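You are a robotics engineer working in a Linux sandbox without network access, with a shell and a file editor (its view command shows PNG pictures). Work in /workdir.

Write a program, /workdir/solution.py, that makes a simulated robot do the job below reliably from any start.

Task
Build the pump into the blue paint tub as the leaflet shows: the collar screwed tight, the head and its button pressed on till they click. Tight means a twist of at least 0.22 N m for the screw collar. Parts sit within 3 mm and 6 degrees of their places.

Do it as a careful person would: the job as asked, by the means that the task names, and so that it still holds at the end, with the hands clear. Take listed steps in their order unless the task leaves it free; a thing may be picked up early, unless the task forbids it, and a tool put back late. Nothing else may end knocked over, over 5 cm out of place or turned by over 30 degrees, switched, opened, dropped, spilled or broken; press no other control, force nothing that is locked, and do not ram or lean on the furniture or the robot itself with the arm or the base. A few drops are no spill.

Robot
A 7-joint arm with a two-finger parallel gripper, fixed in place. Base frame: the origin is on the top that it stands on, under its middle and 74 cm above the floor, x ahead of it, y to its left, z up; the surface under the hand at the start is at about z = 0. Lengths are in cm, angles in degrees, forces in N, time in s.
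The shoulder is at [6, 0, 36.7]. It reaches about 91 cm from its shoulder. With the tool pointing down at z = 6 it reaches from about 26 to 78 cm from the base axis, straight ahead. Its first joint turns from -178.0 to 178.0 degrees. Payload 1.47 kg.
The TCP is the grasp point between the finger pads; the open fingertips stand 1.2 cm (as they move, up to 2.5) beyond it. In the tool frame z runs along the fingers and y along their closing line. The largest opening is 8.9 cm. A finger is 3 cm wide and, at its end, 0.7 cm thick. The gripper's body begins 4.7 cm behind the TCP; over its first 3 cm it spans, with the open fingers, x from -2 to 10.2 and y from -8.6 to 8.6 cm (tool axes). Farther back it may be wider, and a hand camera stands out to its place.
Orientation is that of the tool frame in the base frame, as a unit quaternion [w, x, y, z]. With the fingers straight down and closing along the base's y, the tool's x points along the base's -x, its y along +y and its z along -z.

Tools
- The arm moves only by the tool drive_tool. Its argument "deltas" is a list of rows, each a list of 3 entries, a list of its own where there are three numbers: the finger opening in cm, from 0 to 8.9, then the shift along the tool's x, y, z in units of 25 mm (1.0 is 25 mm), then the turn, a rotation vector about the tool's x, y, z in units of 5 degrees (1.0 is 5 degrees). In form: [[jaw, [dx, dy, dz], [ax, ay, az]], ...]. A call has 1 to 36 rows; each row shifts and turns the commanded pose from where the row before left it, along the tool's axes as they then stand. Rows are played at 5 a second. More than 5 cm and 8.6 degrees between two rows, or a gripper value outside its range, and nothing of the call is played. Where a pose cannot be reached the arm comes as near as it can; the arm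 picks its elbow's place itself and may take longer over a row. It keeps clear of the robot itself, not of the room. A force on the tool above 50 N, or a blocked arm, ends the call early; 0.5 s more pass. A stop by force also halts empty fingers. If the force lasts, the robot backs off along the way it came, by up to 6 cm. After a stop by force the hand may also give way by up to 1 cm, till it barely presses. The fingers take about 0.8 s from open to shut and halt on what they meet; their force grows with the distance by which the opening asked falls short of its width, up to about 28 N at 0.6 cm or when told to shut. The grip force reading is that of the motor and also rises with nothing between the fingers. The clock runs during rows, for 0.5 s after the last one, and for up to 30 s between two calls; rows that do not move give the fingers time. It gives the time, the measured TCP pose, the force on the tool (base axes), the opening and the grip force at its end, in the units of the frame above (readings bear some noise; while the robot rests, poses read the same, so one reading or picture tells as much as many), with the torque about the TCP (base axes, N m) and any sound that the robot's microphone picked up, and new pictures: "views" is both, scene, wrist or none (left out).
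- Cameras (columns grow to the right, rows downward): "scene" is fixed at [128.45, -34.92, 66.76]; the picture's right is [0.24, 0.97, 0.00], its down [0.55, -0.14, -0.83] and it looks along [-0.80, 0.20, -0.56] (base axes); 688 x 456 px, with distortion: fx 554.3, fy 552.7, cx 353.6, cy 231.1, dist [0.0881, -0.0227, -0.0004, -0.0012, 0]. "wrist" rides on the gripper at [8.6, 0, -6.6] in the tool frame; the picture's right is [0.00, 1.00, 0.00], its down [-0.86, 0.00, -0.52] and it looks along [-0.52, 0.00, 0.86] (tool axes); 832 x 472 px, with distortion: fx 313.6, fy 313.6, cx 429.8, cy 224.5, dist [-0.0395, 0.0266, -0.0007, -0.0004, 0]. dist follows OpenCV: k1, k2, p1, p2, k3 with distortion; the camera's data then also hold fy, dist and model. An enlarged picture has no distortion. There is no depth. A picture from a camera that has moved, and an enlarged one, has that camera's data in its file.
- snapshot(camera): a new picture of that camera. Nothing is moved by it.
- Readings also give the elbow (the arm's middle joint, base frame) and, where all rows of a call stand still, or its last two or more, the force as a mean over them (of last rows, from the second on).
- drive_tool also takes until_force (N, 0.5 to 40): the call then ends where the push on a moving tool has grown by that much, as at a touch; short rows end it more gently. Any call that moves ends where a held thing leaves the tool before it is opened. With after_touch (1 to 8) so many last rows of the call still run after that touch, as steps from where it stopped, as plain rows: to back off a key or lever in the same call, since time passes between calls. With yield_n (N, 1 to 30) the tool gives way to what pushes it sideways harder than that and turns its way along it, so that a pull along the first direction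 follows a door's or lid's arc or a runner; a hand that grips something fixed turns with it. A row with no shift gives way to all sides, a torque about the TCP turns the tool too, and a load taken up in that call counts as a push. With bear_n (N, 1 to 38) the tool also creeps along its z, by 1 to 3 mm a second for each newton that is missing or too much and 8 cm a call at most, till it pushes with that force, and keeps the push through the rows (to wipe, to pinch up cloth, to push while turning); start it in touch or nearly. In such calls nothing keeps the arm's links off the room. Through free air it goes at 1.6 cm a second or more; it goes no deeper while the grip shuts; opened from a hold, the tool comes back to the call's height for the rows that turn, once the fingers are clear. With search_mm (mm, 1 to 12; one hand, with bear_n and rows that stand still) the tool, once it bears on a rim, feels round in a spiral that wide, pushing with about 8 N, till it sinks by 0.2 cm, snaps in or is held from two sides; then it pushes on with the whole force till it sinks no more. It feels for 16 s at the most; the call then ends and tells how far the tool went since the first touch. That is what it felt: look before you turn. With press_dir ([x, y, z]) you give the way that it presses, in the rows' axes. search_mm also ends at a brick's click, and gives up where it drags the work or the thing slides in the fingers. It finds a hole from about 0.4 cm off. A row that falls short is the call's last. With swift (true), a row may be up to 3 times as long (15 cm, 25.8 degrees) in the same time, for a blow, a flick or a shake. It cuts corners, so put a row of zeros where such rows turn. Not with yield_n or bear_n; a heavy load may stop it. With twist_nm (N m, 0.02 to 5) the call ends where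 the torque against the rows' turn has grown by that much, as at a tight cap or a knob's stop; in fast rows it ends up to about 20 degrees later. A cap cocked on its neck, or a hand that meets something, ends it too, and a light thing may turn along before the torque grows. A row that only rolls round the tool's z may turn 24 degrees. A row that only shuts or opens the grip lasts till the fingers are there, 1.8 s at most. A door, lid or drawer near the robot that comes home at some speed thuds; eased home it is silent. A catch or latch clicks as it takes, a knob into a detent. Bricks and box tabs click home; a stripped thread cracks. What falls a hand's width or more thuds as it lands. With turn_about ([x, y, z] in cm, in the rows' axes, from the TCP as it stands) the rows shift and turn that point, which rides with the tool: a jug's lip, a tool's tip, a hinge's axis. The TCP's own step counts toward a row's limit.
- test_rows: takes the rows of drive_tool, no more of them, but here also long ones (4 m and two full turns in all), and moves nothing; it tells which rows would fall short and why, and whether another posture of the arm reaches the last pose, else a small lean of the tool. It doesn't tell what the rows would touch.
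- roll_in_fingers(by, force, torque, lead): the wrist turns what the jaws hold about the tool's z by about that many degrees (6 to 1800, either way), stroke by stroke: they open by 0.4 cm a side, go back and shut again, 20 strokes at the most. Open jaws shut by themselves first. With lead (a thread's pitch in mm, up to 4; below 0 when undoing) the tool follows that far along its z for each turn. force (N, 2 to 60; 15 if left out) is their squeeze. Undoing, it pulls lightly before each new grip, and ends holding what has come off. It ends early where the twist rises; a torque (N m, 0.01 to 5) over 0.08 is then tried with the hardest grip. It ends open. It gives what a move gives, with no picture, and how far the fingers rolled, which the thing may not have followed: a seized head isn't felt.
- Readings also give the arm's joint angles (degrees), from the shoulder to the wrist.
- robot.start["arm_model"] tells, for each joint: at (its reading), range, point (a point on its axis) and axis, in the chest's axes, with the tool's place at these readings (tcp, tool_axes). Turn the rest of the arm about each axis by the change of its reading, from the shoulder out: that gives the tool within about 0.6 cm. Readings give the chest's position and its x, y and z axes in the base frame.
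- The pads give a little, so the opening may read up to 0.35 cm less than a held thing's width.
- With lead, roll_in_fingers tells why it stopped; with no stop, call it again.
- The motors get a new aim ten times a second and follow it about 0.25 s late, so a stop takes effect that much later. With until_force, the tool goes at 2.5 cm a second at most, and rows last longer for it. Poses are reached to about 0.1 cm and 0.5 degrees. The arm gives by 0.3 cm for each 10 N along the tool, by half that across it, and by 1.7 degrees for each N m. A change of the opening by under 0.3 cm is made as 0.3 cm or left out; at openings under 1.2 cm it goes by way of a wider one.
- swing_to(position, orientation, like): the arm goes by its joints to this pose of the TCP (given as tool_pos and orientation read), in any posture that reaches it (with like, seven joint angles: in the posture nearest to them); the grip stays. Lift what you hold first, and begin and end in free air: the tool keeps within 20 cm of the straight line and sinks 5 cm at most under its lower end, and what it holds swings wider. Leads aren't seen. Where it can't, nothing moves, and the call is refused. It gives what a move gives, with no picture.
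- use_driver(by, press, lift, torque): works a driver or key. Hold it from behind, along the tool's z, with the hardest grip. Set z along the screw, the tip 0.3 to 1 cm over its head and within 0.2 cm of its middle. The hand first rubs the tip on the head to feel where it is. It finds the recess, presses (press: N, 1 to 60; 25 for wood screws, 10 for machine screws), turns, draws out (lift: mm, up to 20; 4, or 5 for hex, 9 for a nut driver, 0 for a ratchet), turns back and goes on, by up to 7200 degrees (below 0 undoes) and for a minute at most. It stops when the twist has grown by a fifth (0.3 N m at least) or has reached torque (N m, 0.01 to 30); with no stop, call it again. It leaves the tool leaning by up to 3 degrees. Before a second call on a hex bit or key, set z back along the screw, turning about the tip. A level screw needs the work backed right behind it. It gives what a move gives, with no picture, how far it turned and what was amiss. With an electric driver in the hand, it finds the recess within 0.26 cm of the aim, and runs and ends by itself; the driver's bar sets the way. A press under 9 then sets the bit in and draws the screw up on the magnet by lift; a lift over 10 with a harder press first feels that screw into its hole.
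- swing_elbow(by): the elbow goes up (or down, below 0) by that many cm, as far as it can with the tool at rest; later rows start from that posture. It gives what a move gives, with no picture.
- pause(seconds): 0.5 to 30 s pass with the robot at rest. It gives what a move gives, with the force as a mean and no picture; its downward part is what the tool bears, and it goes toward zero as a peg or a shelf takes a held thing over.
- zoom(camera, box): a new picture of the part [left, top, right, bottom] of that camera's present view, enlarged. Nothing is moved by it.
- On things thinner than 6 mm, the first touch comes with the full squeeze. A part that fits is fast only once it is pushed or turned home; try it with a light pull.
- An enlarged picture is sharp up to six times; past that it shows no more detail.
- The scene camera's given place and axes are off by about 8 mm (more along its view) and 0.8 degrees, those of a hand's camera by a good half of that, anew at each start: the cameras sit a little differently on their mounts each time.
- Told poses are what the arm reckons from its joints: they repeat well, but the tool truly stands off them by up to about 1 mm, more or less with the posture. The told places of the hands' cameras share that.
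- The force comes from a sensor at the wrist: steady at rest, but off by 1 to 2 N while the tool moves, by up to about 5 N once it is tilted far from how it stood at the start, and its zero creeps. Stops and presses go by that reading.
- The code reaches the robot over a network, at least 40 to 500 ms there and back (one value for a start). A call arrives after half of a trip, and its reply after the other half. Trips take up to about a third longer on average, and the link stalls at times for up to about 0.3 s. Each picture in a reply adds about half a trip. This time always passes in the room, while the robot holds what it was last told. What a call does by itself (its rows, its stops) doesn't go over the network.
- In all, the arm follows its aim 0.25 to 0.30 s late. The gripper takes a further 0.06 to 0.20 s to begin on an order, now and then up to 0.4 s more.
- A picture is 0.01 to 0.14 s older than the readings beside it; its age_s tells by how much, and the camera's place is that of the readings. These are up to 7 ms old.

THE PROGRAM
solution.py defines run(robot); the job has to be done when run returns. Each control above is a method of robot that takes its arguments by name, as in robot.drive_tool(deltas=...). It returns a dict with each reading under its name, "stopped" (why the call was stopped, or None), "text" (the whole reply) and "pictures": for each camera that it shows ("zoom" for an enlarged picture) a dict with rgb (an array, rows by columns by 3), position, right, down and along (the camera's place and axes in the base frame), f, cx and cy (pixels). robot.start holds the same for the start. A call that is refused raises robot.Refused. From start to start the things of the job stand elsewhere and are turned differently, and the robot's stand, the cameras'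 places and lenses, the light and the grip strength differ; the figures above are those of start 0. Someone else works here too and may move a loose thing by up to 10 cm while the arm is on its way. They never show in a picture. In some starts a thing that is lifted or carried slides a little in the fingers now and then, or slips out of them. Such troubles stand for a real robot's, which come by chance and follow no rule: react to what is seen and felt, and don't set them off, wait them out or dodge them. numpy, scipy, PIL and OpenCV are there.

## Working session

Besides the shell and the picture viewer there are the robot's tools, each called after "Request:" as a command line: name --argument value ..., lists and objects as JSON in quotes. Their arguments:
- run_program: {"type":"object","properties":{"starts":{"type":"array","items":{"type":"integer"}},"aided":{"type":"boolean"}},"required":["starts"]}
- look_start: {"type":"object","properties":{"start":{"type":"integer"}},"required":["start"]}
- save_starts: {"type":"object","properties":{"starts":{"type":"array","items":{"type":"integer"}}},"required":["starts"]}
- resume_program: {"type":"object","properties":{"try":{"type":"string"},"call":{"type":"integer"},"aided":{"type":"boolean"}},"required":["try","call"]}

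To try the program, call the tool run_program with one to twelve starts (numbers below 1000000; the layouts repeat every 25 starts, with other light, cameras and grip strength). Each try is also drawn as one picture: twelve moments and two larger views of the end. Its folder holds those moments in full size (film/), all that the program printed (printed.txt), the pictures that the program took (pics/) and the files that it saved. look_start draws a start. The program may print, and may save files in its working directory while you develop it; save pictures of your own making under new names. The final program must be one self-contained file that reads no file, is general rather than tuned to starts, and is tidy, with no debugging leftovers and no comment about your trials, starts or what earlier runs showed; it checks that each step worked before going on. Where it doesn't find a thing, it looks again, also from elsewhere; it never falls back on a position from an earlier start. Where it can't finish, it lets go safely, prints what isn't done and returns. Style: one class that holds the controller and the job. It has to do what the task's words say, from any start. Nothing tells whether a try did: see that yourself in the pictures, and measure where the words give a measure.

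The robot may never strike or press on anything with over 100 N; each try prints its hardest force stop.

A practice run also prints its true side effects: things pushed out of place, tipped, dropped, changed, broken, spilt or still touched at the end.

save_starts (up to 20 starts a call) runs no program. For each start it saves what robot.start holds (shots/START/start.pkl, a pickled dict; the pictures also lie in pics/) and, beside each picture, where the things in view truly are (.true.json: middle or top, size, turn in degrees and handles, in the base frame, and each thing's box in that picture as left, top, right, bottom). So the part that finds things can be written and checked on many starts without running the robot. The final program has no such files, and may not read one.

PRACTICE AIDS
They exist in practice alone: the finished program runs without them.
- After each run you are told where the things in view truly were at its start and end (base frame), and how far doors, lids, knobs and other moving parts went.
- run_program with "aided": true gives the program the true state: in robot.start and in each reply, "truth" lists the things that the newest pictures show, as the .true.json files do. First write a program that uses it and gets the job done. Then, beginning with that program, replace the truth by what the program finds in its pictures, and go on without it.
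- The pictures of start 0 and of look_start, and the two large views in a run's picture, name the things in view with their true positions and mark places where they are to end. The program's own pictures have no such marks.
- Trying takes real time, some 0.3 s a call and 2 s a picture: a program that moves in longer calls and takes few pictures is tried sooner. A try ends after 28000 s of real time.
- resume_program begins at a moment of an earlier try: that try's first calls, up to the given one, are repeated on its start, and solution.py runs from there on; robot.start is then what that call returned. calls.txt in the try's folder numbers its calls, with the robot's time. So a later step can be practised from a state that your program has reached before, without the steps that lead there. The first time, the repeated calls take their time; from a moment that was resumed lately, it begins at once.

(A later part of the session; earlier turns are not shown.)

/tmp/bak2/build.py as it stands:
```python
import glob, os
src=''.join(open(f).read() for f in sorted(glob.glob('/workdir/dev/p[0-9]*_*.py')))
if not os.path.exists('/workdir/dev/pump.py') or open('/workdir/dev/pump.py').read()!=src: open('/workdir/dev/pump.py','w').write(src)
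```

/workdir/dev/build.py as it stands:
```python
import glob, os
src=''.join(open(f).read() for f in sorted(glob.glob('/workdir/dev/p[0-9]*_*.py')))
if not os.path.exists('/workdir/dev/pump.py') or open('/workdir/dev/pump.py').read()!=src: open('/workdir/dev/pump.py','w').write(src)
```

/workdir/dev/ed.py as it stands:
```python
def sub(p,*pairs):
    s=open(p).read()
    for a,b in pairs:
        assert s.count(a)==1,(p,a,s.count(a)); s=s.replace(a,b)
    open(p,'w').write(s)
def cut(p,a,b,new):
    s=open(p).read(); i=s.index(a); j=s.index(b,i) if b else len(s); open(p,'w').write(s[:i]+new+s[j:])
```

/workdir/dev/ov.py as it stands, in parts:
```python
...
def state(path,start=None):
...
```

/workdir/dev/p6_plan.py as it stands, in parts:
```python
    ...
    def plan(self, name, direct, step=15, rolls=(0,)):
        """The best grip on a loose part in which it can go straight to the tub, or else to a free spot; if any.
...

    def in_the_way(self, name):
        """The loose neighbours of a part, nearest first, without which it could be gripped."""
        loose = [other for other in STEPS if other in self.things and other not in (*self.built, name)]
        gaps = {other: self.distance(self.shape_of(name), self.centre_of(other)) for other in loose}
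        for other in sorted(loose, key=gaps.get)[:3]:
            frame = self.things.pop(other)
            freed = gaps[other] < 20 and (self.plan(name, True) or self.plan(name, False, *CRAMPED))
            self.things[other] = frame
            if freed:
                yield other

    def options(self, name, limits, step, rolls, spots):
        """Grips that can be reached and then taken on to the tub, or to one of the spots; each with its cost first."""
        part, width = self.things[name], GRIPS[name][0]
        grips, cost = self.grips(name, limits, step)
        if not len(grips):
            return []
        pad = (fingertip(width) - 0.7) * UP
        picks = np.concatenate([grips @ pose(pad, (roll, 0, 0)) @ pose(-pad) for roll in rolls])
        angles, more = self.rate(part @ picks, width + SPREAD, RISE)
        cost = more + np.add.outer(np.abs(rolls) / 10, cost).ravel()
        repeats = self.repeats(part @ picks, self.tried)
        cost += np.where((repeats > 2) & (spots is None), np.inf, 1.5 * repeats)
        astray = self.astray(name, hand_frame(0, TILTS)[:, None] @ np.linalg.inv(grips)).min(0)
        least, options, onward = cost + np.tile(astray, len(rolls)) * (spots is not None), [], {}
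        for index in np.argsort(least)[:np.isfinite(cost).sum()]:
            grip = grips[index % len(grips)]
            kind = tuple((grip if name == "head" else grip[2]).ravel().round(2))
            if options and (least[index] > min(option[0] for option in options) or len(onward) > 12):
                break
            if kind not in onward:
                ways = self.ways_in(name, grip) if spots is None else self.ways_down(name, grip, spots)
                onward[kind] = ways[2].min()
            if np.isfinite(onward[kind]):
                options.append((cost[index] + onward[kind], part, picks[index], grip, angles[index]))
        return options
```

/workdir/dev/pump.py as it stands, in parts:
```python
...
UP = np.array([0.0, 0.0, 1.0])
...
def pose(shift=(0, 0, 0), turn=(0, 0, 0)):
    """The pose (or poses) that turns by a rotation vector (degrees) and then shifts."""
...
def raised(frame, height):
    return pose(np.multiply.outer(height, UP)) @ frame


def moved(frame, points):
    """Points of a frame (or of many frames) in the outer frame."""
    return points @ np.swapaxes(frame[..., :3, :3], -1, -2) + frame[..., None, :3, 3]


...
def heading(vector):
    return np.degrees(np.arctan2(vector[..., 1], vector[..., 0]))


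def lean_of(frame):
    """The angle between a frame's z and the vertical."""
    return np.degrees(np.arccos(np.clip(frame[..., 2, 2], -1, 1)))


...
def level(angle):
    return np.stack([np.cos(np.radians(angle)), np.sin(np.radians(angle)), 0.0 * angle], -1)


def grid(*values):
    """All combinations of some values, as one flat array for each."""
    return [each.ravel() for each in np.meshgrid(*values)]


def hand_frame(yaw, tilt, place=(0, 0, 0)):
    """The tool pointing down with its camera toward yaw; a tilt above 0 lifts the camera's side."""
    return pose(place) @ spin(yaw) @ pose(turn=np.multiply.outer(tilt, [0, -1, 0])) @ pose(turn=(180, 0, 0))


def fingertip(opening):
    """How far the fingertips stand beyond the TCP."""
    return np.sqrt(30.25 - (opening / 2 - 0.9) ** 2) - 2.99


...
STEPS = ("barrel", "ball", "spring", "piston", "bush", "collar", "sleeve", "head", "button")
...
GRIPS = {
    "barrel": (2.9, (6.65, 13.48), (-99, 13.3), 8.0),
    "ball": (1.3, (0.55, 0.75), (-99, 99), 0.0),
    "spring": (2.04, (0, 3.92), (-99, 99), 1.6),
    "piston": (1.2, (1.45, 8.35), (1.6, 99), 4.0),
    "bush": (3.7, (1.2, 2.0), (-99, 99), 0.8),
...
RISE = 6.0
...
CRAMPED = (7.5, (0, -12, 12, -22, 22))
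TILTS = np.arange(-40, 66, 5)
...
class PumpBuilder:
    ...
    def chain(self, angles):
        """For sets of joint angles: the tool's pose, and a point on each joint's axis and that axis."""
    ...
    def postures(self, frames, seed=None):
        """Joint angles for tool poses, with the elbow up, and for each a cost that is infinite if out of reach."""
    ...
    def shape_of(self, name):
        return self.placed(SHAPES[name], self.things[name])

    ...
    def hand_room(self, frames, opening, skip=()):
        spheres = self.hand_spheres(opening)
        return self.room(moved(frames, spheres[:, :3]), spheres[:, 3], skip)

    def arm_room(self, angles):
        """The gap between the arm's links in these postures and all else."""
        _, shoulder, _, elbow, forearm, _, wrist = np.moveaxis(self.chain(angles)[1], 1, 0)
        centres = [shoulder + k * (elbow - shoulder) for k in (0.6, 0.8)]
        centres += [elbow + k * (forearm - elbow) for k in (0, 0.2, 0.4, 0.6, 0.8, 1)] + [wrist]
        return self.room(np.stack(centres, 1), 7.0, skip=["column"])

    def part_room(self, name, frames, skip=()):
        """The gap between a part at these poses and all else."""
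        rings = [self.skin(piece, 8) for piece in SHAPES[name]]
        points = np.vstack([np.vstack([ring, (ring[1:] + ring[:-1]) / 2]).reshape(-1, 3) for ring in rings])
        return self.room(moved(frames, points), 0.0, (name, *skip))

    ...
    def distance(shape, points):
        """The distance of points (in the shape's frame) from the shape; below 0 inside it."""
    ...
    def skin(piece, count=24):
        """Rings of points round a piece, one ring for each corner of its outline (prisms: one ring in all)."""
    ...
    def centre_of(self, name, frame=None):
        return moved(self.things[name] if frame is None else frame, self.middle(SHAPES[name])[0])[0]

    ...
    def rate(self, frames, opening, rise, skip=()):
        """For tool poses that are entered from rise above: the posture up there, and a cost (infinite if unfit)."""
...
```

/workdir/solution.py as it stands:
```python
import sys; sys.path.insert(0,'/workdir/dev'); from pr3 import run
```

```bash
cd /workdir; echo "import sys; sys.path.insert(0,'/workdir/dev'); from log import run" > solution.py; cat dev/ov.py; ls runs/028_start35/*plan_button* | tail -3; cat > dev/t45.py <<'E'
from ov import *
for p,name in ((sorted(glob.glob('/workdir/runs/031_start78/*plan_spring.pkl'))[-3],'spring'),(sorted(glob.glob('/workdir/runs/028_start35/*plan_button.pkl'))[-1],'button')):
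    b,V,T=state(p)
    print(name,b.things.keys())
    if name not in b.things: continue
    c=b.centre_of(name); print(c,lean_of(b.things[name]),heading(b.things[name][:3,2]),b.things['tub'][:3,3],b.things['leaflet'][:3,3],heading(b.things['leaflet'][:3,0]))
    yaws,tilts=grid(np.arange(0,360,10),np.arange(-70,71,5))
    for op in (0,2.8,3.6,4.4,5.2,6):
        F=hand_frame(yaws,tilts)
        tip=fingertip(GRIPS[name][0])
        F[:,:3,3]=c-F[:,:3,2]*(tip-0.8)
        low=moved(F,np.array([[1.5,0,tip],[-1.5,0,tip]]))[...,2].min(1)
        F=raised(F,np.maximum(0,0.3-low))
        A,C=b.rate(F,op,RISE,[name] if op==0 else [])
        ok=np.isfinite(C); o=np.argsort(C)[:min(6,ok.sum())]
        print(op,ok.sum(),[(yaws[i],tilts[i],round(C[i],1)) for i in o])
E
cd dev; OMP_NUM_THREADS=1 python t45.py
```

```text
exec(open('/workdir/dev/build.py').read())
from pump import *
from sv import SV
from mont import mont
import time,pickle,glob,os
np.set_printoptions(precision=2,suppress=True,linewidth=160)
NAMES={'blue paint tub':'tub','pump barrel':'barrel','valve ball':'ball','pump spring':'spring','pump piston':'piston','guide bush':'bush','lock sleeve':'sleeve','screw collar':'collar','pump head':'head','blue button':'button','leaflet':'leaflet','well rack':'well rack','peg rack':'peg rack'}
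def tpose(t):
    n=NAMES[t['name']]; c=np.array(t['centre']); h=t['size'][2]
    if n=='head': return pose(c,(0,0,t['yaw']-90))@pose((-3.15,0,-1.6))
    if n=='ball': return pose(c-[0,0,.65])
    return pose(c,(0,0,t['yaw']))@pose(turn=(t['tilt'],0,0))@pose((0,0,-h/2))
def draw(b,v,shapes,k=1,col=(0,255,255)):
    im=np.ascontiguousarray(v['rgb'][:,:,::-1].clip(0,255).astype(np.uint8))
    if k!=1: im=cv2.resize(im,None,fx=k,fy=k,interpolation=cv2.INTER_CUBIC)
    for sh in shapes:
        _,px,_=b.edge_points(v,sh,[])
        for p in px: cv2.circle(im,tuple(np.round(((p+.5)*k-.5)*8).astype(int)),8,col,-1,cv2.LINE_AA,3)
    return im
class Fake:
    def __init__(s,k): s.start=pickle.load(open(f'/workdir/shots/{k}/start.pkl','rb'))
def offline(k):
    b=PumpBuilder(Fake(k)); b.mounts['wrist']=pickle.load(open('/workdir/dev/mounts.pkl','rb'))[k][0]; return b
def state(path,start=None):
    import re
    k=int(re.search(r'start(\d+)',path).group(1)) if start is None else start
    f=Fake(k if os.path.exists(f'/workdir/shots/{k}') else 0); sp=os.path.dirname(path)+'/start.pkl'
    if os.path.exists(sp): f.start=pickle.load(open(sp,'rb'))
    b=PumpBuilder(f); d=pickle.load(open(path,'rb')); b.things['column']=pose(); d['things'].setdefault('column',pose())
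    for key in('things','mounts','hold','held','built','tool','angles','opening','label','table'):
        if key in d: setattr(b,key,d[key])
    if 'angles' not in d: b.angles=b.postures(b.tool[None])[0][0]
    def revive(v):
        sm=cv2.GaussianBlur(np.asarray(v['raw'],np.float32),(0,0),.9); return dict(v,rgb=sm,tone=np.sqrt(sm+8)*24)
    return b,[revive(v) for v in d['views']],d['truth']
runs/028_start35/v078_plan_button.pkl
runs/028_start35/v081_plan_button.pkl
runs/028_start35/v084_plan_button.pkl
spring dict_keys(['stand', 'column', 'tub', 'leaflet', 'wall', 'well rack', 'peg rack', 'collar', 'piston', 'button', 'barrel', 'ball', 'head', 'sleeve', 'bush', 'spring'])
[79.69 39.53  1.06] 85.79109749222359 -26.50167605131541 [47.67 21.05 -0.01] [46.77 57.69  0.  ] 1.3376396005966866e-15
0 0 []
2.8 0 []
3.6 0 []
4.4 0 []
5.2 0 []
6 0 []
button dict_keys(['stand', 'column', 'tub', 'leaflet', 'wall', 'well rack', 'peg rack', 'barrel', 'ball', 'spring', 'piston', 'bush', 'collar', 'sleeve', 'head', 'button'])
[54.17 -1.41  0.9 ] 180.0 154.6953593804785 [ 54.27 -12.12  -0.  ] [60.44  8.9  -0.  ] -45.00000000000001
0 29 [(np.int64(340), np.int64(45), np.float64(0.2)), (np.int64(340), np.int64(40), np.float64(0.2)), (np.int64(340), np.int64(50), np.float64(0.2)), (np.int64(340), np.int64(35), np.float64(0.3)), (np.int64(350), np.int64(50), np.float64(0.3)), (np.int64(350), np.int64(45), np.float64(0.4))]
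2.8 0 []
3.6 0 []
4.4 0 []
5.2 0 []
6 0 []
```

```bash
cd /workdir/dev; cat > t46.py <<'E'
from ov import *
b,V,T=state(sorted(glob.glob('/workdir/runs/031_start78/*plan_spring.pkl'))[-3]); name='spring'
print(b.model['range'],b.model['point'],b.model['at'],b.model['tcp'])
c=b.centre_of(name)
yaws,tilts=grid(np.arange(0,360,10),np.arange(-75,76,5))
F=hand_frame(yaws,tilts); tip=fingertip(GRIPS[name][0])
F[:,:3,3]=c-F[:,:3,2]*(tip-0.8)
low=moved(F,np.array([[1.5,0,tip],[-1.5,0,tip]]))[...,2].min(1)
F=raised(F,np.maximum(0,0.3-low))
A,C=b.postures(F); ok=np.isfinite(C)
for i in np.where(ok)[0]: print(yaws[i],tilts[i],A[i].round(),'hand %.1f'%b.hand_room(F[i:i+1],4.5,[name])[0],'no head %.1f'%b.hand_room(F[i:i+1],4.5,[name,'head'])[0],'arm %.1f'%b.arm_room(A[i:i+1])[0])
# wrist distance against elbow angle
for j4 in (10,15,20,23,26,30,34,40):
    a=np.array([[0,60,0,j4,0,0,0.]]); t,p,ax=b.chain(a); print(j4,np.linalg.norm(p[0,5]-p[0,1]),np.linalg.norm(p[0,6]-p[0,1]))
E
OMP_NUM_THREADS=1 python t46.py
```

```text
[[-175.  175.]
 [-116.  118.]
 [-175.  175.]
 [  -3.  181.]
 [-175.  175.]
 [ -95.  178.]
 [-175.  175.]] [[  6.     0.     0.  ]
 [  6.     0.     0.  ]
 [  6.9  -16.83  23.97]
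 [ 11.59 -14.82  25.21]
 [ 38.18   6.93  17.91]
 [ 38.18   6.93  17.91]
 [ 43.39  12.45   8.21]] [  93.06  -35.11  -65.88  132.92  -34.69   67.36 -133.34] [43.4  12.45 -6.77]
180 -75 [  35.   93.   -1.   37. -118.   39.  -44.] hand -7.6 no head -7.6 arm -4.9
240 -75 [ 22.  95.  -6.  34. 118.  43.  49.] hand -7.6 no head -7.6 arm -2.1
180 -70 [  34.   91.   -1.   38. -112.   34.  -49.] hand -6.5 no head -6.5 arm -5.1
240 -70 [ 22.  93.  -1.  34. 108.  38.  54.] hand -6.5 no head -6.5 arm -1.3
180 -65 [  33.   90.   -1.   38. -104.   30.  -58.] hand -5.4 no head -5.4 arm -5.0
200 -65 [  41.  101.  -31.   40.   28.  -20. -167.] hand -5.4 no head -5.4 arm -8.6
210 -65 [ 24.  99.  14.  41.  -4. -24. 167.] hand -5.4 no head -5.4 arm -9.1
220 -65 [ 10. 105.  43.  39. -44. -15. 167.] hand -5.4 no head -5.4 arm -9.0
240 -65 [23. 92. -0. 34. 99. 34. 62.] hand -5.4 no head -5.4 arm -0.5
180 -60 [ 32.  89.  -0.  37. -94.  27. -68.] hand -4.3 no head -4.3 arm -4.1
190 -60 [  52.  100.  -54.   49.   19.   -6. -129.] hand -4.3 no head -4.3 arm -4.7
200 -60 [  41.   95.  -25.   46.   21.  -17. -167.] hand -4.3 no head -4.3 arm -6.5
210 -60 [ 24.  93.  11.  47.   0. -20. 167.] hand -4.3 no head -4.3 arm -6.6
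220 -60 [ 11.  98.  35.  45. -35. -13. 167.] hand -4.3 no head -4.3 arm -6.8
230 -60 [ 7. 97. 55. 48. 22. -1. 89.] hand -4.3 no head -4.3 arm -1.8
240 -60 [23. 91.  0. 34. 89. 31. 71.] hand -4.3 no head -4.3 arm 0.1
180 -55 [ 31.  90.  -0.  36. -81.  25. -80.] hand -3.2 no head -3.2 arm -3.1
190 -55 [  46.   93.  -42.   49.  -11.   -3. -115.] hand -3.2 no head -3.2 arm -3.3
200 -55 [  39.   91.  -21.   49.   16.  -11. -167.] hand -3.2 no head -3.2 arm -4.2
210 -55 [ 25.  90.   8.  50.   4. -14. 167.] hand -3.2 no head -3.2 arm -4.3
220 -55 [ 12.  94.  30.  48. -26.  -8. 165.] hand -3.2 no head -3.2 arm -4.4
230 -55 [26. 88.  5. 39. 83. 16. 79.] hand -3.2 no head -3.2 arm 0.5
240 -55 [22. 91.  5. 34. 73. 28. 81.] hand -3.2 no head -3.2 arm 0.6
180 -50 [ 31.  90.  -1.  34. -66.  25. -94.] hand -2.8 no head -2.8 arm -2.2
190 -50 [ 29.  87.  -5.  40. -66.  12. -98.] hand -3.0 no head -3.0 arm -2.0
200 -50 [  38.   88.  -18.   50.   10.   -5. -165.] hand -2.8 no head -2.8 arm -2.2
210 -50 [ 27.  87.   5.  50.   8.  -7. 167.] hand -2.8 no head -2.8 arm -2.6
220 -50 [ 18.  88.  24.  49.  11.  -3. 138.] hand -2.8 no head -2.8 arm -2.1
230 -50 [27. 88.  1. 38. 70. 18. 95.] hand -2.0 no head -2.0 arm 0.8
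240 -50 [20. 91. 14. 34. 49. 25. 95.] hand -2.0 no head -2.0 arm 0.8
180 -45 [  35.   90.  -12.   34.  -39.   23. -110.] hand -1.9 no head -1.7 arm -1.3
190 -45 [  29.   88.   -1.   39.  -51.   16. -115.] hand -3.1 no head -3.1 arm -1.3
200 -45 [  32.   86.  -10.   47.  -14.    3. -151.] hand -2.1 no head -1.7 arm -1.3
210 -45 [ 29.  86.   1.  48.  12.   1. 166.] hand -1.7 no head -1.7 arm -1.2
220 -45 [ 27.  87.   6.  43.  37.   8. 130.] hand -1.7 no head -1.7 arm 0.0
230 -45 [ 27.  89.   1.  37.  53.  20. 112.] hand -1.2 no head -1.2 arm 1.0
190 -40 [  29.   90.   -0.   34.  -35.   21. -132.] hand -3.1 no head -3.1 arm -0.4
200 -40 [  29.   87.   -2.   41.  -18.   13. -154.] hand -2.1 no head -1.2 arm -0.3
210 -40 [ 31.  87.  -4.  43.  17.  11. 167.] hand -0.6 no head -0.6 arm 0.1
220 -40 [ 28.  88.   1.  39.  27.  15. 144.] hand -0.6 no head -0.6 arm 0.7
230 -40 [ 24.  90.   8.  34.  27.  22. 129.] hand -0.3 no head -0.3 arm 1.2
200 -35 [  30.   90.   -3.   34.   -8.   22. -163.] hand -1.8 no head -1.2 arm 0.8
210 -35 [ 33.  90. -13.  34.  24.  22. 167.] hand 0.2 no head 0.5 arm 1.0
20 35 [30. 90. -3. 34. -7. 22. 17.] hand -0.6 no head 1.5 arm 0.8
30 35 [28. 90.  1. 34.  2. 21. -4.] hand -0.1 no head 1.5 arm 1.0
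10 40 [ 29.  90.  -0.  34. -35.  21.  48.] hand -1.5 no head 0.9 arm -0.4
20 40 [ 28.  87.  -1.  41. -20.  13.  27.] hand -1.5 no head 0.9 arm -0.3
30 40 [28. 87.  0. 43.  5. 10. -6.] hand -0.8 no head 1.5 arm 0.1
40 40 [ 28.  88.   1.  39.  27.  15. -36.] hand -0.1 no head 1.5 arm 0.8
50 40 [ 24.  90.   8.  34.  27.  22. -51.] hand -0.2 no head 1.5 arm 1.2
0 45 [ 35.  90. -12.  34. -39.  23.  70.] hand -2.4 no head -0.0 arm -1.3
10 45 [ 29.  88.  -1.  39. -51.  16.  64.] hand -2.4 no head -0.0 arm -1.3
20 45 [ 30.  86.  -7.  46. -23.   4.  35.] hand -2.4 no head -0.0 arm -1.3
30 45 [27. 86.  2. 48.  4.  1. -7.] hand -1.2 no head 0.9 arm -1.4
40 45 [ 27.  87.   6.  43.  37.   8. -50.] hand -0.7 no head 1.5 arm 0.0
50 45 [ 27.  89.   1.  37.  53.  20. -68.] hand -0.7 no head 1.5 arm 1.0
0 50 [ 31.  90.  -1.  34. -66.  25.  86.] hand -3.0 no head -1.0 arm -2.2
10 50 [ 29.  87.  -5.  40. -66.  12.  82.] hand -2.9 no head -1.1 arm -2.0
20 50 [ 37.  88. -18.  50.   2.  -5.  22.] hand -2.9 no head -1.0 arm -2.4
30 50 [26. 87.  4. 50. -2. -7. -3.] hand -1.3 no head 0.5 arm -2.9
40 50 [ 18.  88.  24.  49.  11.  -3. -42.] hand -1.3 no head 1.5 arm -2.1
50 50 [ 27.  88.   1.  38.  70.  18. -85.] hand -1.1 no head 1.5 arm 0.8
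60 50 [ 20.  91.  14.  34.  49.  25. -85.] hand -1.1 no head 1.5 arm 0.8
0 55 [ 31.  90.  -0.  36. -81.  25. 100.] hand -2.5 no head -1.9 arm -3.1
10 55 [ 46.  93. -42.  49. -11.  -3.  66.] hand -2.8 no head -2.0 arm -3.3
20 55 [ 40.  92. -18.  47.  29. -11.  -2.] hand -2.6 no head -1.8 arm -4.2
30 55 [ 26.  90.   2.  49.  -8. -14.   4.] hand -1.8 no head 0.2 arm -4.5
40 55 [ 12.  94.  30.  48. -26.  -8. -15.] hand -1.9 no head 1.4 arm -4.4
50 55 [  26.   88.    5.   39.   83.   16. -101.] hand -1.4 no head 1.5 arm 0.5
60 55 [ 22.  91.   5.  34.  73.  28. -99.] hand -1.6 no head 1.5 arm 0.6
0 60 [ 32.  89.  -0.  37. -94.  27. 112.] hand -3.0 no head -1.9 arm -4.1
10 60 [ 52. 100. -54.  49.  19.  -6.  51.] hand -3.0 no head -2.2 arm -4.7
20 60 [ 39.  98. -14.  38.  43. -15. -19.] hand -3.0 no head -1.9 arm -4.9
30 60 [ 26.  93.   1.  46.  -9. -20.   6.] hand -2.8 no head -0.3 arm -6.8
40 60 [ 11.  99.  34.  42. -42. -12.  -5.] hand -2.5 no head 0.9 arm -6.8
50 60 [  7.  97.  55.  48.  22.  -1. -91.] hand -1.5 no head 1.2 arm -1.8
60 60 [  23.   91.    0.   34.   89.   31. -109.] hand -1.6 no head 1.5 arm 0.1
0 65 [  33.   90.   -1.   38. -104.   30.  122.] hand -3.9 no head -1.9 arm -5.0
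20 65 [ 39. 103. -18.  34.  38. -20. -10.] hand -3.8 no head -1.9 arm -6.7
30 65 [ 27.  99.   0.  40.  -8. -24.   6.] hand -3.4 no head -1.1 arm -9.3
40 65 [ 10. 105.  42.  38. -47. -15.  -9.] hand -2.7 no head -0.0 arm -8.8
60 65 [  23.   92.   -0.   34.   99.   34. -118.] hand -1.1 no head 1.0 arm -0.5
0 70 [  34.   91.   -1.   38. -112.   34.  130.] hand -4.5 no head -2.9 arm -5.1
60 70 [  22.   93.   -1.   34.  108.   38. -126.] hand -0.5 no head -0.4 arm -1.3
0 75 [  35.   93.   -1.   37. -118.   39.  136.] hand -4.2 no head -4.0 arm -4.9
60 75 [  22.   95.   -5.   34.  118.   43. -131.] hand -1.5 no head -1.5 arm -2.1
10 64.48361178184948 75.28894861025988
15 64.73881463376182 75.75447686329655
20 64.87162840049136 76.0829895447959
23 64.89245266052542 76.21401836802143
26 64.86910483019555 76.29535430223817
30 64.7692949183899 76.32639741291474
34 64.59111352501381 76.26894526164529
40 64.17740619764693 76.01704757211343
```

```bash
cd /workdir; grep -H MOVED runs/*/log.txt | cut -c1-150 | head -50; echo; grep -H "no longer where\|not between" runs/*/log.txt | cut -c1-150
```

```text
runs/018_start27/log.txt:   MOVED collar [18.9, 11.2, 1.5] [17.7, 11.3, 1.5] -15.0 -10.0 574
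runs/018_start6/log.txt:   MOVED spring [57.2, 32.9, 2.0] [56.4, 34.1, 2.0] -49.0 -53.0 159
runs/029_start50/log.txt:   MOVED spring [34.8, 1.6, 1.0] [34.0, 8.5, 1.1] 179.0 -165.0 194
runs/032_start78/log.txt:   MOVED spring [71.0, 43.7, 2.0] [79.8, 39.6, 1.1] 7.0 66.0 7

runs/017_start27/log.txt:[53|104|196|v6] !! setback: the barrel is not between the fingers as it should be
runs/017_start27/log.txt:[74|140|238|v10] !! setback: the barrel is not between the fingers as it should be
runs/017_start27/log.txt:[96|176|273|v14] !! setback: the barrel is not between the fingers as it should be
runs/017_start27/log.txt:[118|209|310|v18] !! setback: the barrel is not between the fingers as it should be
runs/017_start27/log.txt:[140|246|350|v22] !! setback: the barrel is not between the fingers as it should be
runs/017_start27/log.txt:[163|285|388|v26] !! setback: the barrel is not between the fingers as it should be
runs/017_start27/log.txt:[186|325|422|v30] !! setback: the barrel is not between the fingers as it should be
runs/018_start27/log.txt:[105|196|247|v13] !! setback: the barrel is no longer where it was
runs/018_start6/log.txt:[409|577|585|v62] !! setback: the ball is no longer where it was
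runs/018_start6/log.txt:[433|613|616|v68] !! setback: the ball is no longer where it was
runs/018_start7/log.txt:[274|506|480|v32] !! setback: the ball is not between the fingers as it should be
runs/019_start42/log.txt:[499|859|1151|v59] !! setback: the button is not between the fingers as it should be
runs/021_start29/log.txt:[342|461|569|v48] !! setback: the bush is not between the fingers as it should be
runs/021_start31/log.txt:[434|600|735|v61] !! setback: the bush is not between the fingers as it should be
runs/021_start37/log.txt:[471|693|821|v62] !! setback: the collar is no longer where it was
runs/021_start39/log.txt:[224|314|403|v32] !! setback: the spring is no longer where it was
runs/021_start39/log.txt:[235|333|428|v37] !! setback: the spring is no longer where it was
runs/025_start54/log.txt:[147|217|281|v18] !! setback: the spring is not between the fingers as it should be
runs/025_start56/log.txt:[507|818|1147|v56] !! setback: the button is not between the fingers as it should be
runs/025_start61/log.txt:[509|848|1159|v57] !! setback: the button is not between the fingers as it should be
runs/028_start35/log.txt:[274|359|565|v36] !! setback: the collar is not between the fingers as it should be
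runs/029_start50/log.txt:[92|139|229|v12] !! setback: the ball is not between the fingers as it should be
runs/029_start50/log.txt:[111|169|300|v16] !! setback: the ball is not between the fingers as it should be
runs/029_start50/log.txt:[144|229|1552|v21] !! setback: the ball is not between the fingers as it should be
runs/029_start50/log.txt:[178|287|1614|v29] !! setback: the ball is no longer where it was
runs/029_start50/log.txt:[199|325|1656|v33] !! setback: the ball is not between the fingers as it should be
runs/029_start50/log.txt:[221|370|1708|v37] !! setback: the ball is not between the fingers as it should be
runs/029_start87/log.txt:[138|229|1641|v18] !! setback: the spring is no longer where it was
runs/030_start100/log.txt:[489|950|2690|v56] !! setback: the button is not between the fingers as it should be
runs/030_start50/log.txt:[137|272|1716|v18] !! setback: the spring is no longer where it was
runs/031_start78/log.txt:[172|253|380|v23] !! setback: the spring is not between the fingers as it should be
runs/031_start84/log.txt:[151|249|373|v19] !! setback: the spring is not between the fingers as it should be
runs/031_start94/log.txt:[138|236|344|v18] !! setback: the spring is no longer where it was
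runs/032_start78/log.txt:setback the spring is not between the fingers as it should be
```

```bash
cd /workdir; for f in 019_start42 021_start29 021_start31 021_start37 021_start39 025_start54 025_start56 025_start61 028_start35 029_start87 030_start100 030_start50 031_start84 031_start94; do echo "-- $f"; grep -E "locate|no longer|not between" runs/$f/log.txt | grep -B1 -A1 -E "no longer|not between" | cut -c1-170; done
```

```text
-- 019_start42
[486|838|1135|v56] locate button 1.41 ['0.88@0', '0.53@180'] [31.98 26.15  0.04] err [-0.02  0.05 -0.01] lean 0/0
[499|859|1151|v59] !! setback: the button is not between the fingers as it should be
[508|874|1165|v60] locate button 1.38 ['0.80@0', '0.43@180'] [34.88 31.83 -0.03] err [-0.12 -0.07 -0.08] lean 0/0
-- 021_start29
[331|446|556|v45] locate bush 1.38 ['0.94@0', '0.31@47', '0.28@49'] [43.68 19.95  0.07] err [-0.02  0.15  0.07] lean 0/0
[342|461|569|v48] !! setback: the bush is not between the fingers as it should be
[352|475|583|v49] locate bush 1.31 ['0.95@0', '0.34@49', '0.31@51'] [39.51 15.19  0.03] err [0.01 0.19 0.03] lean 0/0
-- 021_start31
[421|584|722|v58] locate bush 1.17 ['0.95@0', '0.32@50', '0.25@47'] [35.52 -0.82  0.08] err [ 0.02 -0.02  0.08] lean 0/0
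[434|600|735|v61] !! setback: the bush is not between the fingers as it should be
[443|615|753|v62] locate bush 1.18 ['0.94@0', '0.33@50', '0.33@51'] [36.93  7.09  0.06] err [ 0.03 -0.01  0.06] lean 0/0
-- 021_start37
[467|686|816|v59] locate collar 1.44 ['0.91@0', '0.62@180', '0.21@92'] [ 45.23 -16.37   0.05] err [0.03 0.03 0.05] lean 0/0
[471|693|821|v62] !! setback: the collar is no longer where it was
[479|706|831|v63] locate collar 1.19 ['0.92@0', '0.63@180', '0.25@92'] [ 42.39 -21.88   0.04] err [-0.01  0.02  0.04] lean 0/0
-- 021_start39
[220|303|391|v29] locate spring 0.93 ['0.69@92', '0.66@88', '0.66@89'] [71.79 15.72  1.08] err [ 0.06 -0.45 -0.6 ] lean 92/109
[224|314|403|v32] !! setback: the spring is no longer where it was
[231|323|419|v34] locate spring 0.98 ['0.70@90', '0.69@90', '0.50@0'] [71.74 15.63  1.05] err [-0.03 -0.37 -0.56] lean 90/109
[235|333|428|v37] !! setback: the spring is no longer where it was
[242|342|442|v38] locate spring 0.98 ['0.68@90', '0.66@91', '0.49@0'] [67.91 14.98  1.03] err [ 0.01 -0.39 -0.58] lean 90/109
-- 025_start54
[134|196|263|v15] locate spring 0.95 ['0.76@0', '0.64@94', '0.62@90'] [53.34 21.72  0.02] err [ 0.14 -0.08  0.02] lean 0/0
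[147|217|281|v18] !! setback: the spring is not between the fingers as it should be
[156|229|297|v19] locate spring 1.16 ['0.74@0', '0.67@89', '0.62@95'] [48.25 15.83  0.03] err [0.15 0.03 0.03] lean 0/0
-- 025_start56
[494|799|1134|v53] locate button 1.37 ['0.79@0', '0.42@180'] [35.73 14.66  0.06] err [ 0.03 -0.04  0.01] lean 0/0
[507|818|1147|v56] !! setback: the button is not between the fingers as it should be
[516|832|1160|v57] locate button 1.17 ['0.78@0', '0.42@180'] [27.51 11.96 -0.02] err [ 0.01 -0.04 -0.07] lean 0/0
-- 025_start61
[495|827|1146|v54] locate button 1.40 ['0.86@0', '0.50@180'] [41.99 21.6  -0.04] err [-0.11 -0.1  -0.09] lean 0/0
[509|848|1159|v57] !! setback: the button is not between the fingers as it should be
[518|864|1177|v58] locate button 1.26 ['0.84@0', '0.51@180'] [47.74 28.16 -0.01] err [-0.06 -0.04 -0.06] lean 0/0
-- 028_start35
[260|340|547|v33] locate collar 1.39 ['0.80@0', '0.55@180', '0.33@86'] [40.88 -7.03  0.04] err [-0.02 -0.13  0.04] lean 0/0
[274|359|565|v36] !! setback: the collar is not between the fingers as it should be
[283|372|578|v37] locate collar 1.36 ['0.86@0', '0.58@180', '0.32@93'] [ 34.78 -10.04  -0.02] err [-0.02 -0.14 -0.02] lean 0/0
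-- 029_start87
[134|217|1628|v15] locate spring 0.99 ['0.70@0', '0.64@88', '0.59@98'] [ 40.41 -34.23  -0.  ] err [-0.09  0.07 -0.  ] lean 0/0
[138|229|1641|v18] !! setback: the spring is no longer where it was
[146|247|1668|v19] locate spring 1.11 ['0.73@0', '0.63@91', '0.60@96'] [ 33.28 -30.04   0.02] err [-0.02  0.16  0.02] lean 0/0
-- 030_start100
[479|930|2674|v53] locate button 1.41 ['0.87@0', '0.33@180', '0.32@50'] [ 58.99 -52.33   0.09] err [0.09 0.07 0.04] lean 0/0
[489|950|2690|v56] !! setback: the button is not between the fingers as it should be
[498|966|2706|v57] locate button 1.38 ['0.84@0', '0.43@180', '0.29@50'] [ 54.88 -58.13   0.06] err [0.08 0.07 0.01] lean 0/0
-- 030_start50
[133|261|1706|v15] locate spring 0.86 ['0.81@90', '0.78@90', '0.54@0'] [33.68 -0.16  1.04] err [-0.1  -0.06  0.04] lean 90/90
[137|272|1716|v18] !! setback: the spring is no longer where it was
[145|290|1737|v19] locate spring 0.94 ['0.85@92', '0.87@86', '0.53@0'] [37.34 12.99  1.11] err [-0.01 -0.05 -0.04] lean 92/90
-- 031_start84
[141|229|361|v16] locate spring 0.89 ['0.68@0', '0.64@92', '0.62@93'] [56.69 30.97  0.01] err [ 0.29 -0.33  0.01] lean 0/0
[151|249|373|v19] !! setback: the spring is not between the fingers as it should be
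[160|264|390|v20] locate spring 1.08 ['0.81@0', '0.64@87', '0.71@96'] [54.28 36.06  0.03] err [-0.02 -0.14  0.03] lean 0/0
-- 031_start94
[133|223|333|v15] locate spring 0.86 ['0.76@0', '0.53@93', '0.55@88'] [73.63 38.88 -0.01] err [ 0.13 -0.02 -0.01] lean 0/0
[138|236|344|v18] !! setback: the spring is no longer where it was
[146|252|361|v19] locate spring 1.07 ['0.77@0', '0.65@89', '0.59@93'] [72.72 33.26 -0.02] err [ 0.12 -0.04 -0.02] lean 0/0
```

```bash
cd /workdir/dev; rm -rf bak5; mkdir bak5; cp p[0-9]*_*.py bak5/; python - <<'E'
from ed import *
sub('p6_plan.py',('''    def in_the_way(self, name):
        """The loose neighbours of a part, nearest first, without which it could be gripped."""
        loose = [other for other in STEPS if other in self.things and other not in (*self.built, name)]
        gaps = {other: self.distance(self.shape_of(name), self.centre_of(other)) for other in loose}
        for other in sorted(loose, key=gaps.get)[:3]:
            frame = self.things.pop(other)
            freed = gaps[other] < 20 and (self.plan(name, True) or self.plan(name, False, *CRAMPED))
            self.things[other] = frame
            if freed:
                yield other
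''','''    def in_the_way(self, name):
        """The loose neighbours of a part, nearest first, without which it could be gripped or dragged."""
        loose = [other for other in STEPS if other in self.things and other not in (*self.built, name)]
        gaps = {other: self.distance(self.shape_of(name), self.centre_of(other)) for other in loose}
        for other in sorted(loose, key=gaps.get)[:3]:
            frame = self.things.pop(other)
            freed = gaps[other] < 20 and (self.plan(name, True) or self.plan(name, False, *CRAMPED)
                                          or self.plan_drag(name))
            self.things[other] = frame
            if freed:
                yield other

    def plan_drag(self, name):
        """A way to draw a part under the shut fingertips to where it can be gripped; if any.

        It is given as the tool's pose on the part, the posture over it, and the shift.
        """
        lying, (yaws, tilts) = self.things[name], grid(np.arange(0, 360, 10), TILTS)
        top = self.centre_of(name) * [1, 1, 0] + self.skin(self.shape_of(name)[0])[..., 2].max() * UP
        frames = hand_frame(yaws, tilts, top) @ pose(np.outer(np.sign(tilts), [1.5, 0, 0]) - fingertip(0) * UP)
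        angles, cost = self.rate(frames, 0, RISE, [name])
        frames, angles, cost = (each[np.argsort(cost)[:min(40, np.isfinite(cost).sum())]]
                                for each in (frames, angles, cost))
        for length, way in itertools.product((5, 9), np.arange(0, 360, 20.0)) if len(cost) else []:
            path = pose(np.outer(np.linspace(0, length, 6), level(way)))
            gaps = self.part_room(name, raised(path @ lying, 0.2))
            if gaps.min() < min(gaps[0] - 0.1, 0.3) or gaps[-1] < 1:
                continue
            total = cost + sum(self.rate(step @ frames, 0, 0, [name])[1] for step in path[1:])
            self.things[name] = path[-1] @ lying
            freed = np.isfinite(total.min()) and (self.plan(name, True) or self.plan(name, False))
            self.things[name] = lying
            if freed:
                return frames[total.argmin()], angles[total.argmin()], path[-1]
        return None
'''))
E
cat > t47.py <<'E'
from ov import *
for p,name in ((sorted(glob.glob('/workdir/runs/031_start78/*plan_spring.pkl'))[-3],'spring'),(sorted(glob.glob('/workdir/runs/028_start35/*plan_button.pkl'))[-1],'button')):
    b,V,T=state(p)
    t=time.time(); r=b.plan_drag(name); print(name,'%.1fs'%(time.time()-t), r and (r[0][:3,3],180-lean_of(r[0]),heading(r[0][:3,0]),r[1],r[2][:3,3]))
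    t=time.time(); print(list(b.in_the_way(name)),'%.1fs'%(time.time()-t))
    if name=='spring':
        b.things.pop('head'); r=b.plan_drag(name); print(name,'%.1fs'%(time.time()-t), r and (r[0][:3,3],180-lean_of(r[0]),heading(r[0][:3,0]),r[1],r[2][:3,3]))
E
OMP_NUM_THREADS=1 python t47.py
```

```text
spring 0.3s None
[] 2.0s
spring 2.3s None
button 2.2s (array([53.55, -1.19,  4.53]), np.float64(45.0), np.float64(-19.999999999999996), array([ 13.46,  35.95,  -0.  , 148.18,  31.38, -48.49,   3.04]), array([-4.7 ,  1.71,  0.  ]))
[] 0.0s
```

```bash
cd /workdir/dev; cat > t48.py <<'E'
from ov import *
b,V,T=state(sorted(glob.glob('/workdir/runs/031_start78/*plan_spring.pkl'))[-3]); name='spring'
for rnd in range(2):
    yaws,tilts=grid(np.arange(0,360,10),TILTS)
    top = b.centre_of(name) * [1, 1, 0] + b.skin(b.shape_of(name)[0])[..., 2].max() * UP
    F = hand_frame(yaws, tilts, top) @ pose(np.outer(np.sign(tilts), [1.5, 0, 0]) - fingertip(0) * UP)
    A,C=b.postures(F); ok=np.isfinite(C); A2,C2=b.rate(F,0,RISE,[name])
    for i in np.where(ok)[0]:
        ar=b.arm_room(A[i:i+1])[0]
        if ar>0.3: print(yaws[i],tilts[i],A[i].round(),'hand %.1f'%b.hand_room(F[i:i+1],0,[name])[0],'arm %.1f'%ar,C2[i])
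    lying=b.things[name]
    for length,way in itertools.product((5,9),np.arange(120,300,20.)):
        path = pose(np.outer(np.linspace(0, length, 6), level(way)))
        gaps = b.part_room(name, raised(path @ lying, 0.2)); b.things[name]=path[-1]@lying
        print(length,way,gaps.round(1),bool(b.plan(name,True)),bool(b.plan(name,False)),bool(b.plan(name,False,*CRAMPED))); b.things[name]=lying
    b.things.pop('head',0)
E
OMP_NUM_THREADS=1 python t48.py
```

```text
190 -40 [  30.   88.   -2.   34.  -30.   22. -135.] hand -3.1 arm 1.3 inf
200 -40 [  29.   86.   -2.   40.  -17.   15. -156.] hand -2.1 arm 1.7 inf
210 -40 [ 31.  86.  -6.  41.  18.  13. 167.] hand -0.4 arm 1.6 inf
220 -40 [ 28.  87.   1.  38.  25.  17. 146.] hand 1.3 arm 2.0 1.069575297774155
230 -40 [ 24.  88.   9.  34.  23.  23. 132.] hand 1.5 arm 2.5 1.3679986491417597
10 40 [ 30.  88.  -2.  34. -30.  22.  45.] hand 0.3 arm 1.3 1.8990761075629619
20 40 [ 28.  86.  -1.  40. -19.  15.  25.] hand 0.3 arm 1.7 1.4583184855995475
30 40 [28. 85.  0. 42.  4. 13. -6.] hand 0.7 arm 1.4 0.8099945608260893
40 40 [ 28.  87.   1.  38.  25.  17. -34.] hand 1.6 arm 2.0 0.8930167832892311
50 40 [ 23.  88.   9.  34.  23.  23. -48.] hand 1.5 arm 2.5 1.2745571542693814
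0 45 [ 33.  88.  -8.  34. -42.  25.  69.] hand -0.7 arm 0.5 inf
10 45 [ 29.  86.  -1.  40. -49.  16.  62.] hand -0.7 arm 0.4 inf
20 45 [ 30.  84.  -6.  47. -25.   5.  35.] hand -0.7 arm 0.5 inf
40 45 [ 28.  85.   4.  44.  37.   9. -48.] hand 1.0 arm 1.3 0.6632747204519254
50 45 [ 27.  87.   0.  38.  51.  20. -66.] hand 1.0 arm 2.2 1.09136689272019
50 50 [ 27.  85.   1.  41.  69.  18. -84.] hand 0.5 arm 1.8 1.248827357826856
60 50 [ 23.  89.   5.  34.  59.  28. -85.] hand 0.5 arm 2.2 1.74398618933828
50 55 [  26.   84.    5.   42.   83.   16. -101.] hand -0.0 arm 1.4 inf
60 55 [ 24.  88.   0.  36.  78.  29. -99.] hand -0.0 arm 2.1 inf
60 60 [  23.   87.    0.   39.   90.   31. -110.] hand -0.5 arm 1.9 inf
60 65 [  22.   87.    0.   41.  100.   34. -120.] hand -0.9 arm 1.5 inf
5 120.0 [0.1 0.1 0.1 0.1 0.1 0.1] False False False
5 140.0 [0.1 0.1 0.1 0.1 0.1 0.1] False False False
5 160.0 [0.1 0.1 0.1 0.1 0.1 0.1] False False False
5 180.0 [0.1 0.1 0.1 0.1 0.1 0.1] False False False
5 200.0 [0.1 0.1 0.1 0.1 0.1 0.1] False False False
5 220.0 [0.1 0.1 0.1 0.1 0.1 0.1] False False False
5 240.0 [0.1 0.1 0.1 0.1 0.1 0.1] False False False
5 260.0 [0.1 0.1 0.1 0.1 0.1 0.1] False False False
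5 280.0 [0.1 0.1 0.1 0.1 0.1 0.1] False False False
9 120.0 [0.1 0.1 0.1 0.1 0.1 0.1] False False False
9 140.0 [0.1 0.1 0.1 0.1 0.1 0.1] False False False
9 160.0 [0.1 0.1 0.1 0.1 0.1 0.1] False False False
9 180.0 [ 0.1  0.1  0.1  0.1 -0.1 -0.4] False False False
9 200.0 [ 0.1  0.1  0.1  0.1  0.1 -0.4] False False False
9 220.0 [0.1 0.1 0.1 0.1 0.1 0.1] False False False
9 240.0 [0.1 0.1 0.1 0.1 0.1 0.1] False True True
9 260.0 [0.1 0.1 0.1 0.1 0.1 0.1] False False True
9 280.0 [0.1 0.1 0.1 0.1 0.1 0.1] False False False
190 -40 [  30.   88.   -2.   34.  -30.   22. -135.] hand -3.1 arm 2.3 inf
200 -40 [  29.   86.   -2.   40.  -17.   15. -156.] hand -1.2 arm 1.7 inf
210 -40 [ 31.  86.  -6.  41.  18.  13. 167.] hand 0.7 arm 1.6 2.042872796144782
220 -40 [ 28.  87.   1.  38.  25.  17. 146.] hand 1.3 arm 2.0 1.069575297774155
230 -40 [ 24.  88.   9.  34.  23.  23. 132.] hand 1.6 arm 2.5 1.3679986491417597
10 40 [ 30.  88.  -2.  34. -30.  22.  45.] hand 2.4 arm 2.3 1.233404726331393
20 40 [ 28.  86.  -1.  40. -19.  15.  25.] hand 2.4 arm 1.7 0.7553038590339874
30 40 [28. 85.  0. 42.  4. 13. -6.] hand 2.4 arm 1.4 0.6319936600399069
40 40 [ 28.  87.   1.  38.  25.  17. -34.] hand 2.4 arm 2.0 0.8930167832892311
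50 40 [ 23.  88.   9.  34.  23.  23. -48.] hand 2.4 arm 2.5 1.2745571542693814
0 45 [ 33.  88.  -8.  34. -42.  25.  69.] hand 1.7 arm 2.4 1.320787161616488
10 45 [ 29.  86.  -1.  40. -49.  16.  62.] hand 1.7 arm 2.0 0.8403724622304996
20 45 [ 30.  84.  -6.  47. -25.   5.  35.] hand 1.7 arm 0.5 inf
40 45 [ 28.  85.   4.  44.  37.   9. -48.] hand 2.4 arm 1.3 0.5905790783559829
50 45 [ 27.  87.   0.  38.  51.  20. -66.] hand 2.4 arm 2.2 1.0085991426112986
0 50 [ 31.  87.  -0.  37. -67.  25.  86.] hand 0.8 arm 1.8 1.333918201759761
10 50 [ 29.  85.  -4.  42. -66.  13.  81.] hand 0.8 arm 1.4 0.9797078267070195
50 50 [ 27.  85.   1.  41.  69.  18. -84.] hand 2.4 arm 2.2 0.9088155166047143
60 50 [ 23.  89.   5.  34.  59.  28. -85.] hand 2.4 arm 2.2 1.3761022109855594
0 55 [ 31.  86.  -0.  40. -82.  25. 100.] hand -0.3 arm 0.8 inf
50 55 [  26.   84.    5.   42.   83.   16. -101.] hand 2.4 arm 2.2 0.9489402823526573
60 55 [ 24.  88.   0.  36.  78.  29. -99.] hand 2.4 arm 2.1 1.2775943154000304
60 60 [  23.   87.    0.   39.   90.   31. -110.] hand 2.3 arm 1.9 1.1928620985297582
60 65 [  22.   87.    0.   41.  100.   34. -120.] hand 2.3 arm 1.5 1.1755500529064462
5 120.0 [0.1 0.1 0.1 0.1 0.1 0.1] False False False
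5 140.0 [0.1 0.1 0.1 0.1 0.1 0.1] False False True
5 160.0 [0.1 0.1 0.1 0.1 0.1 0.1] False False False
5 180.0 [0.1 0.1 0.1 0.1 0.1 0.1] False False True
5 200.0 [0.1 0.1 0.1 0.1 0.1 0.1] False False True
5 220.0 [0.1 0.1 0.1 0.1 0.1 0.1] False False True
5 240.0 [0.1 0.1 0.1 0.1 0.1 0.1] False False True
5 260.0 [0.1 0.1 0.1 0.1 0.1 0.1] False False False
5 280.0 [0.1 0.1 0.1 0.1 0.1 0.1] False False False
9 120.0 [0.1 0.1 0.1 0.1 0.1 0.1] False False False
9 140.0 [0.1 0.1 0.1 0.1 0.1 0.1] False False False
9 160.0 [0.1 0.1 0.1 0.1 0.1 0.1] False False False
9 180.0 [ 0.1  0.1  0.1  0.1 -0.1 -0.4] False False False
9 200.0 [ 0.1  0.1  0.1  0.1  0.1 -0.4] False True True
9 220.0 [0.1 0.1 0.1 0.1 0.1 0.1] False True True
9 240.0 [0.1 0.1 0.1 0.1 0.1 0.1] True True True
9 260.0 [0.1 0.1 0.1 0.1 0.1 0.1] False True True
9 280.0 [0.1 0.1 0.1 0.1 0.1 0.1] False False True
```

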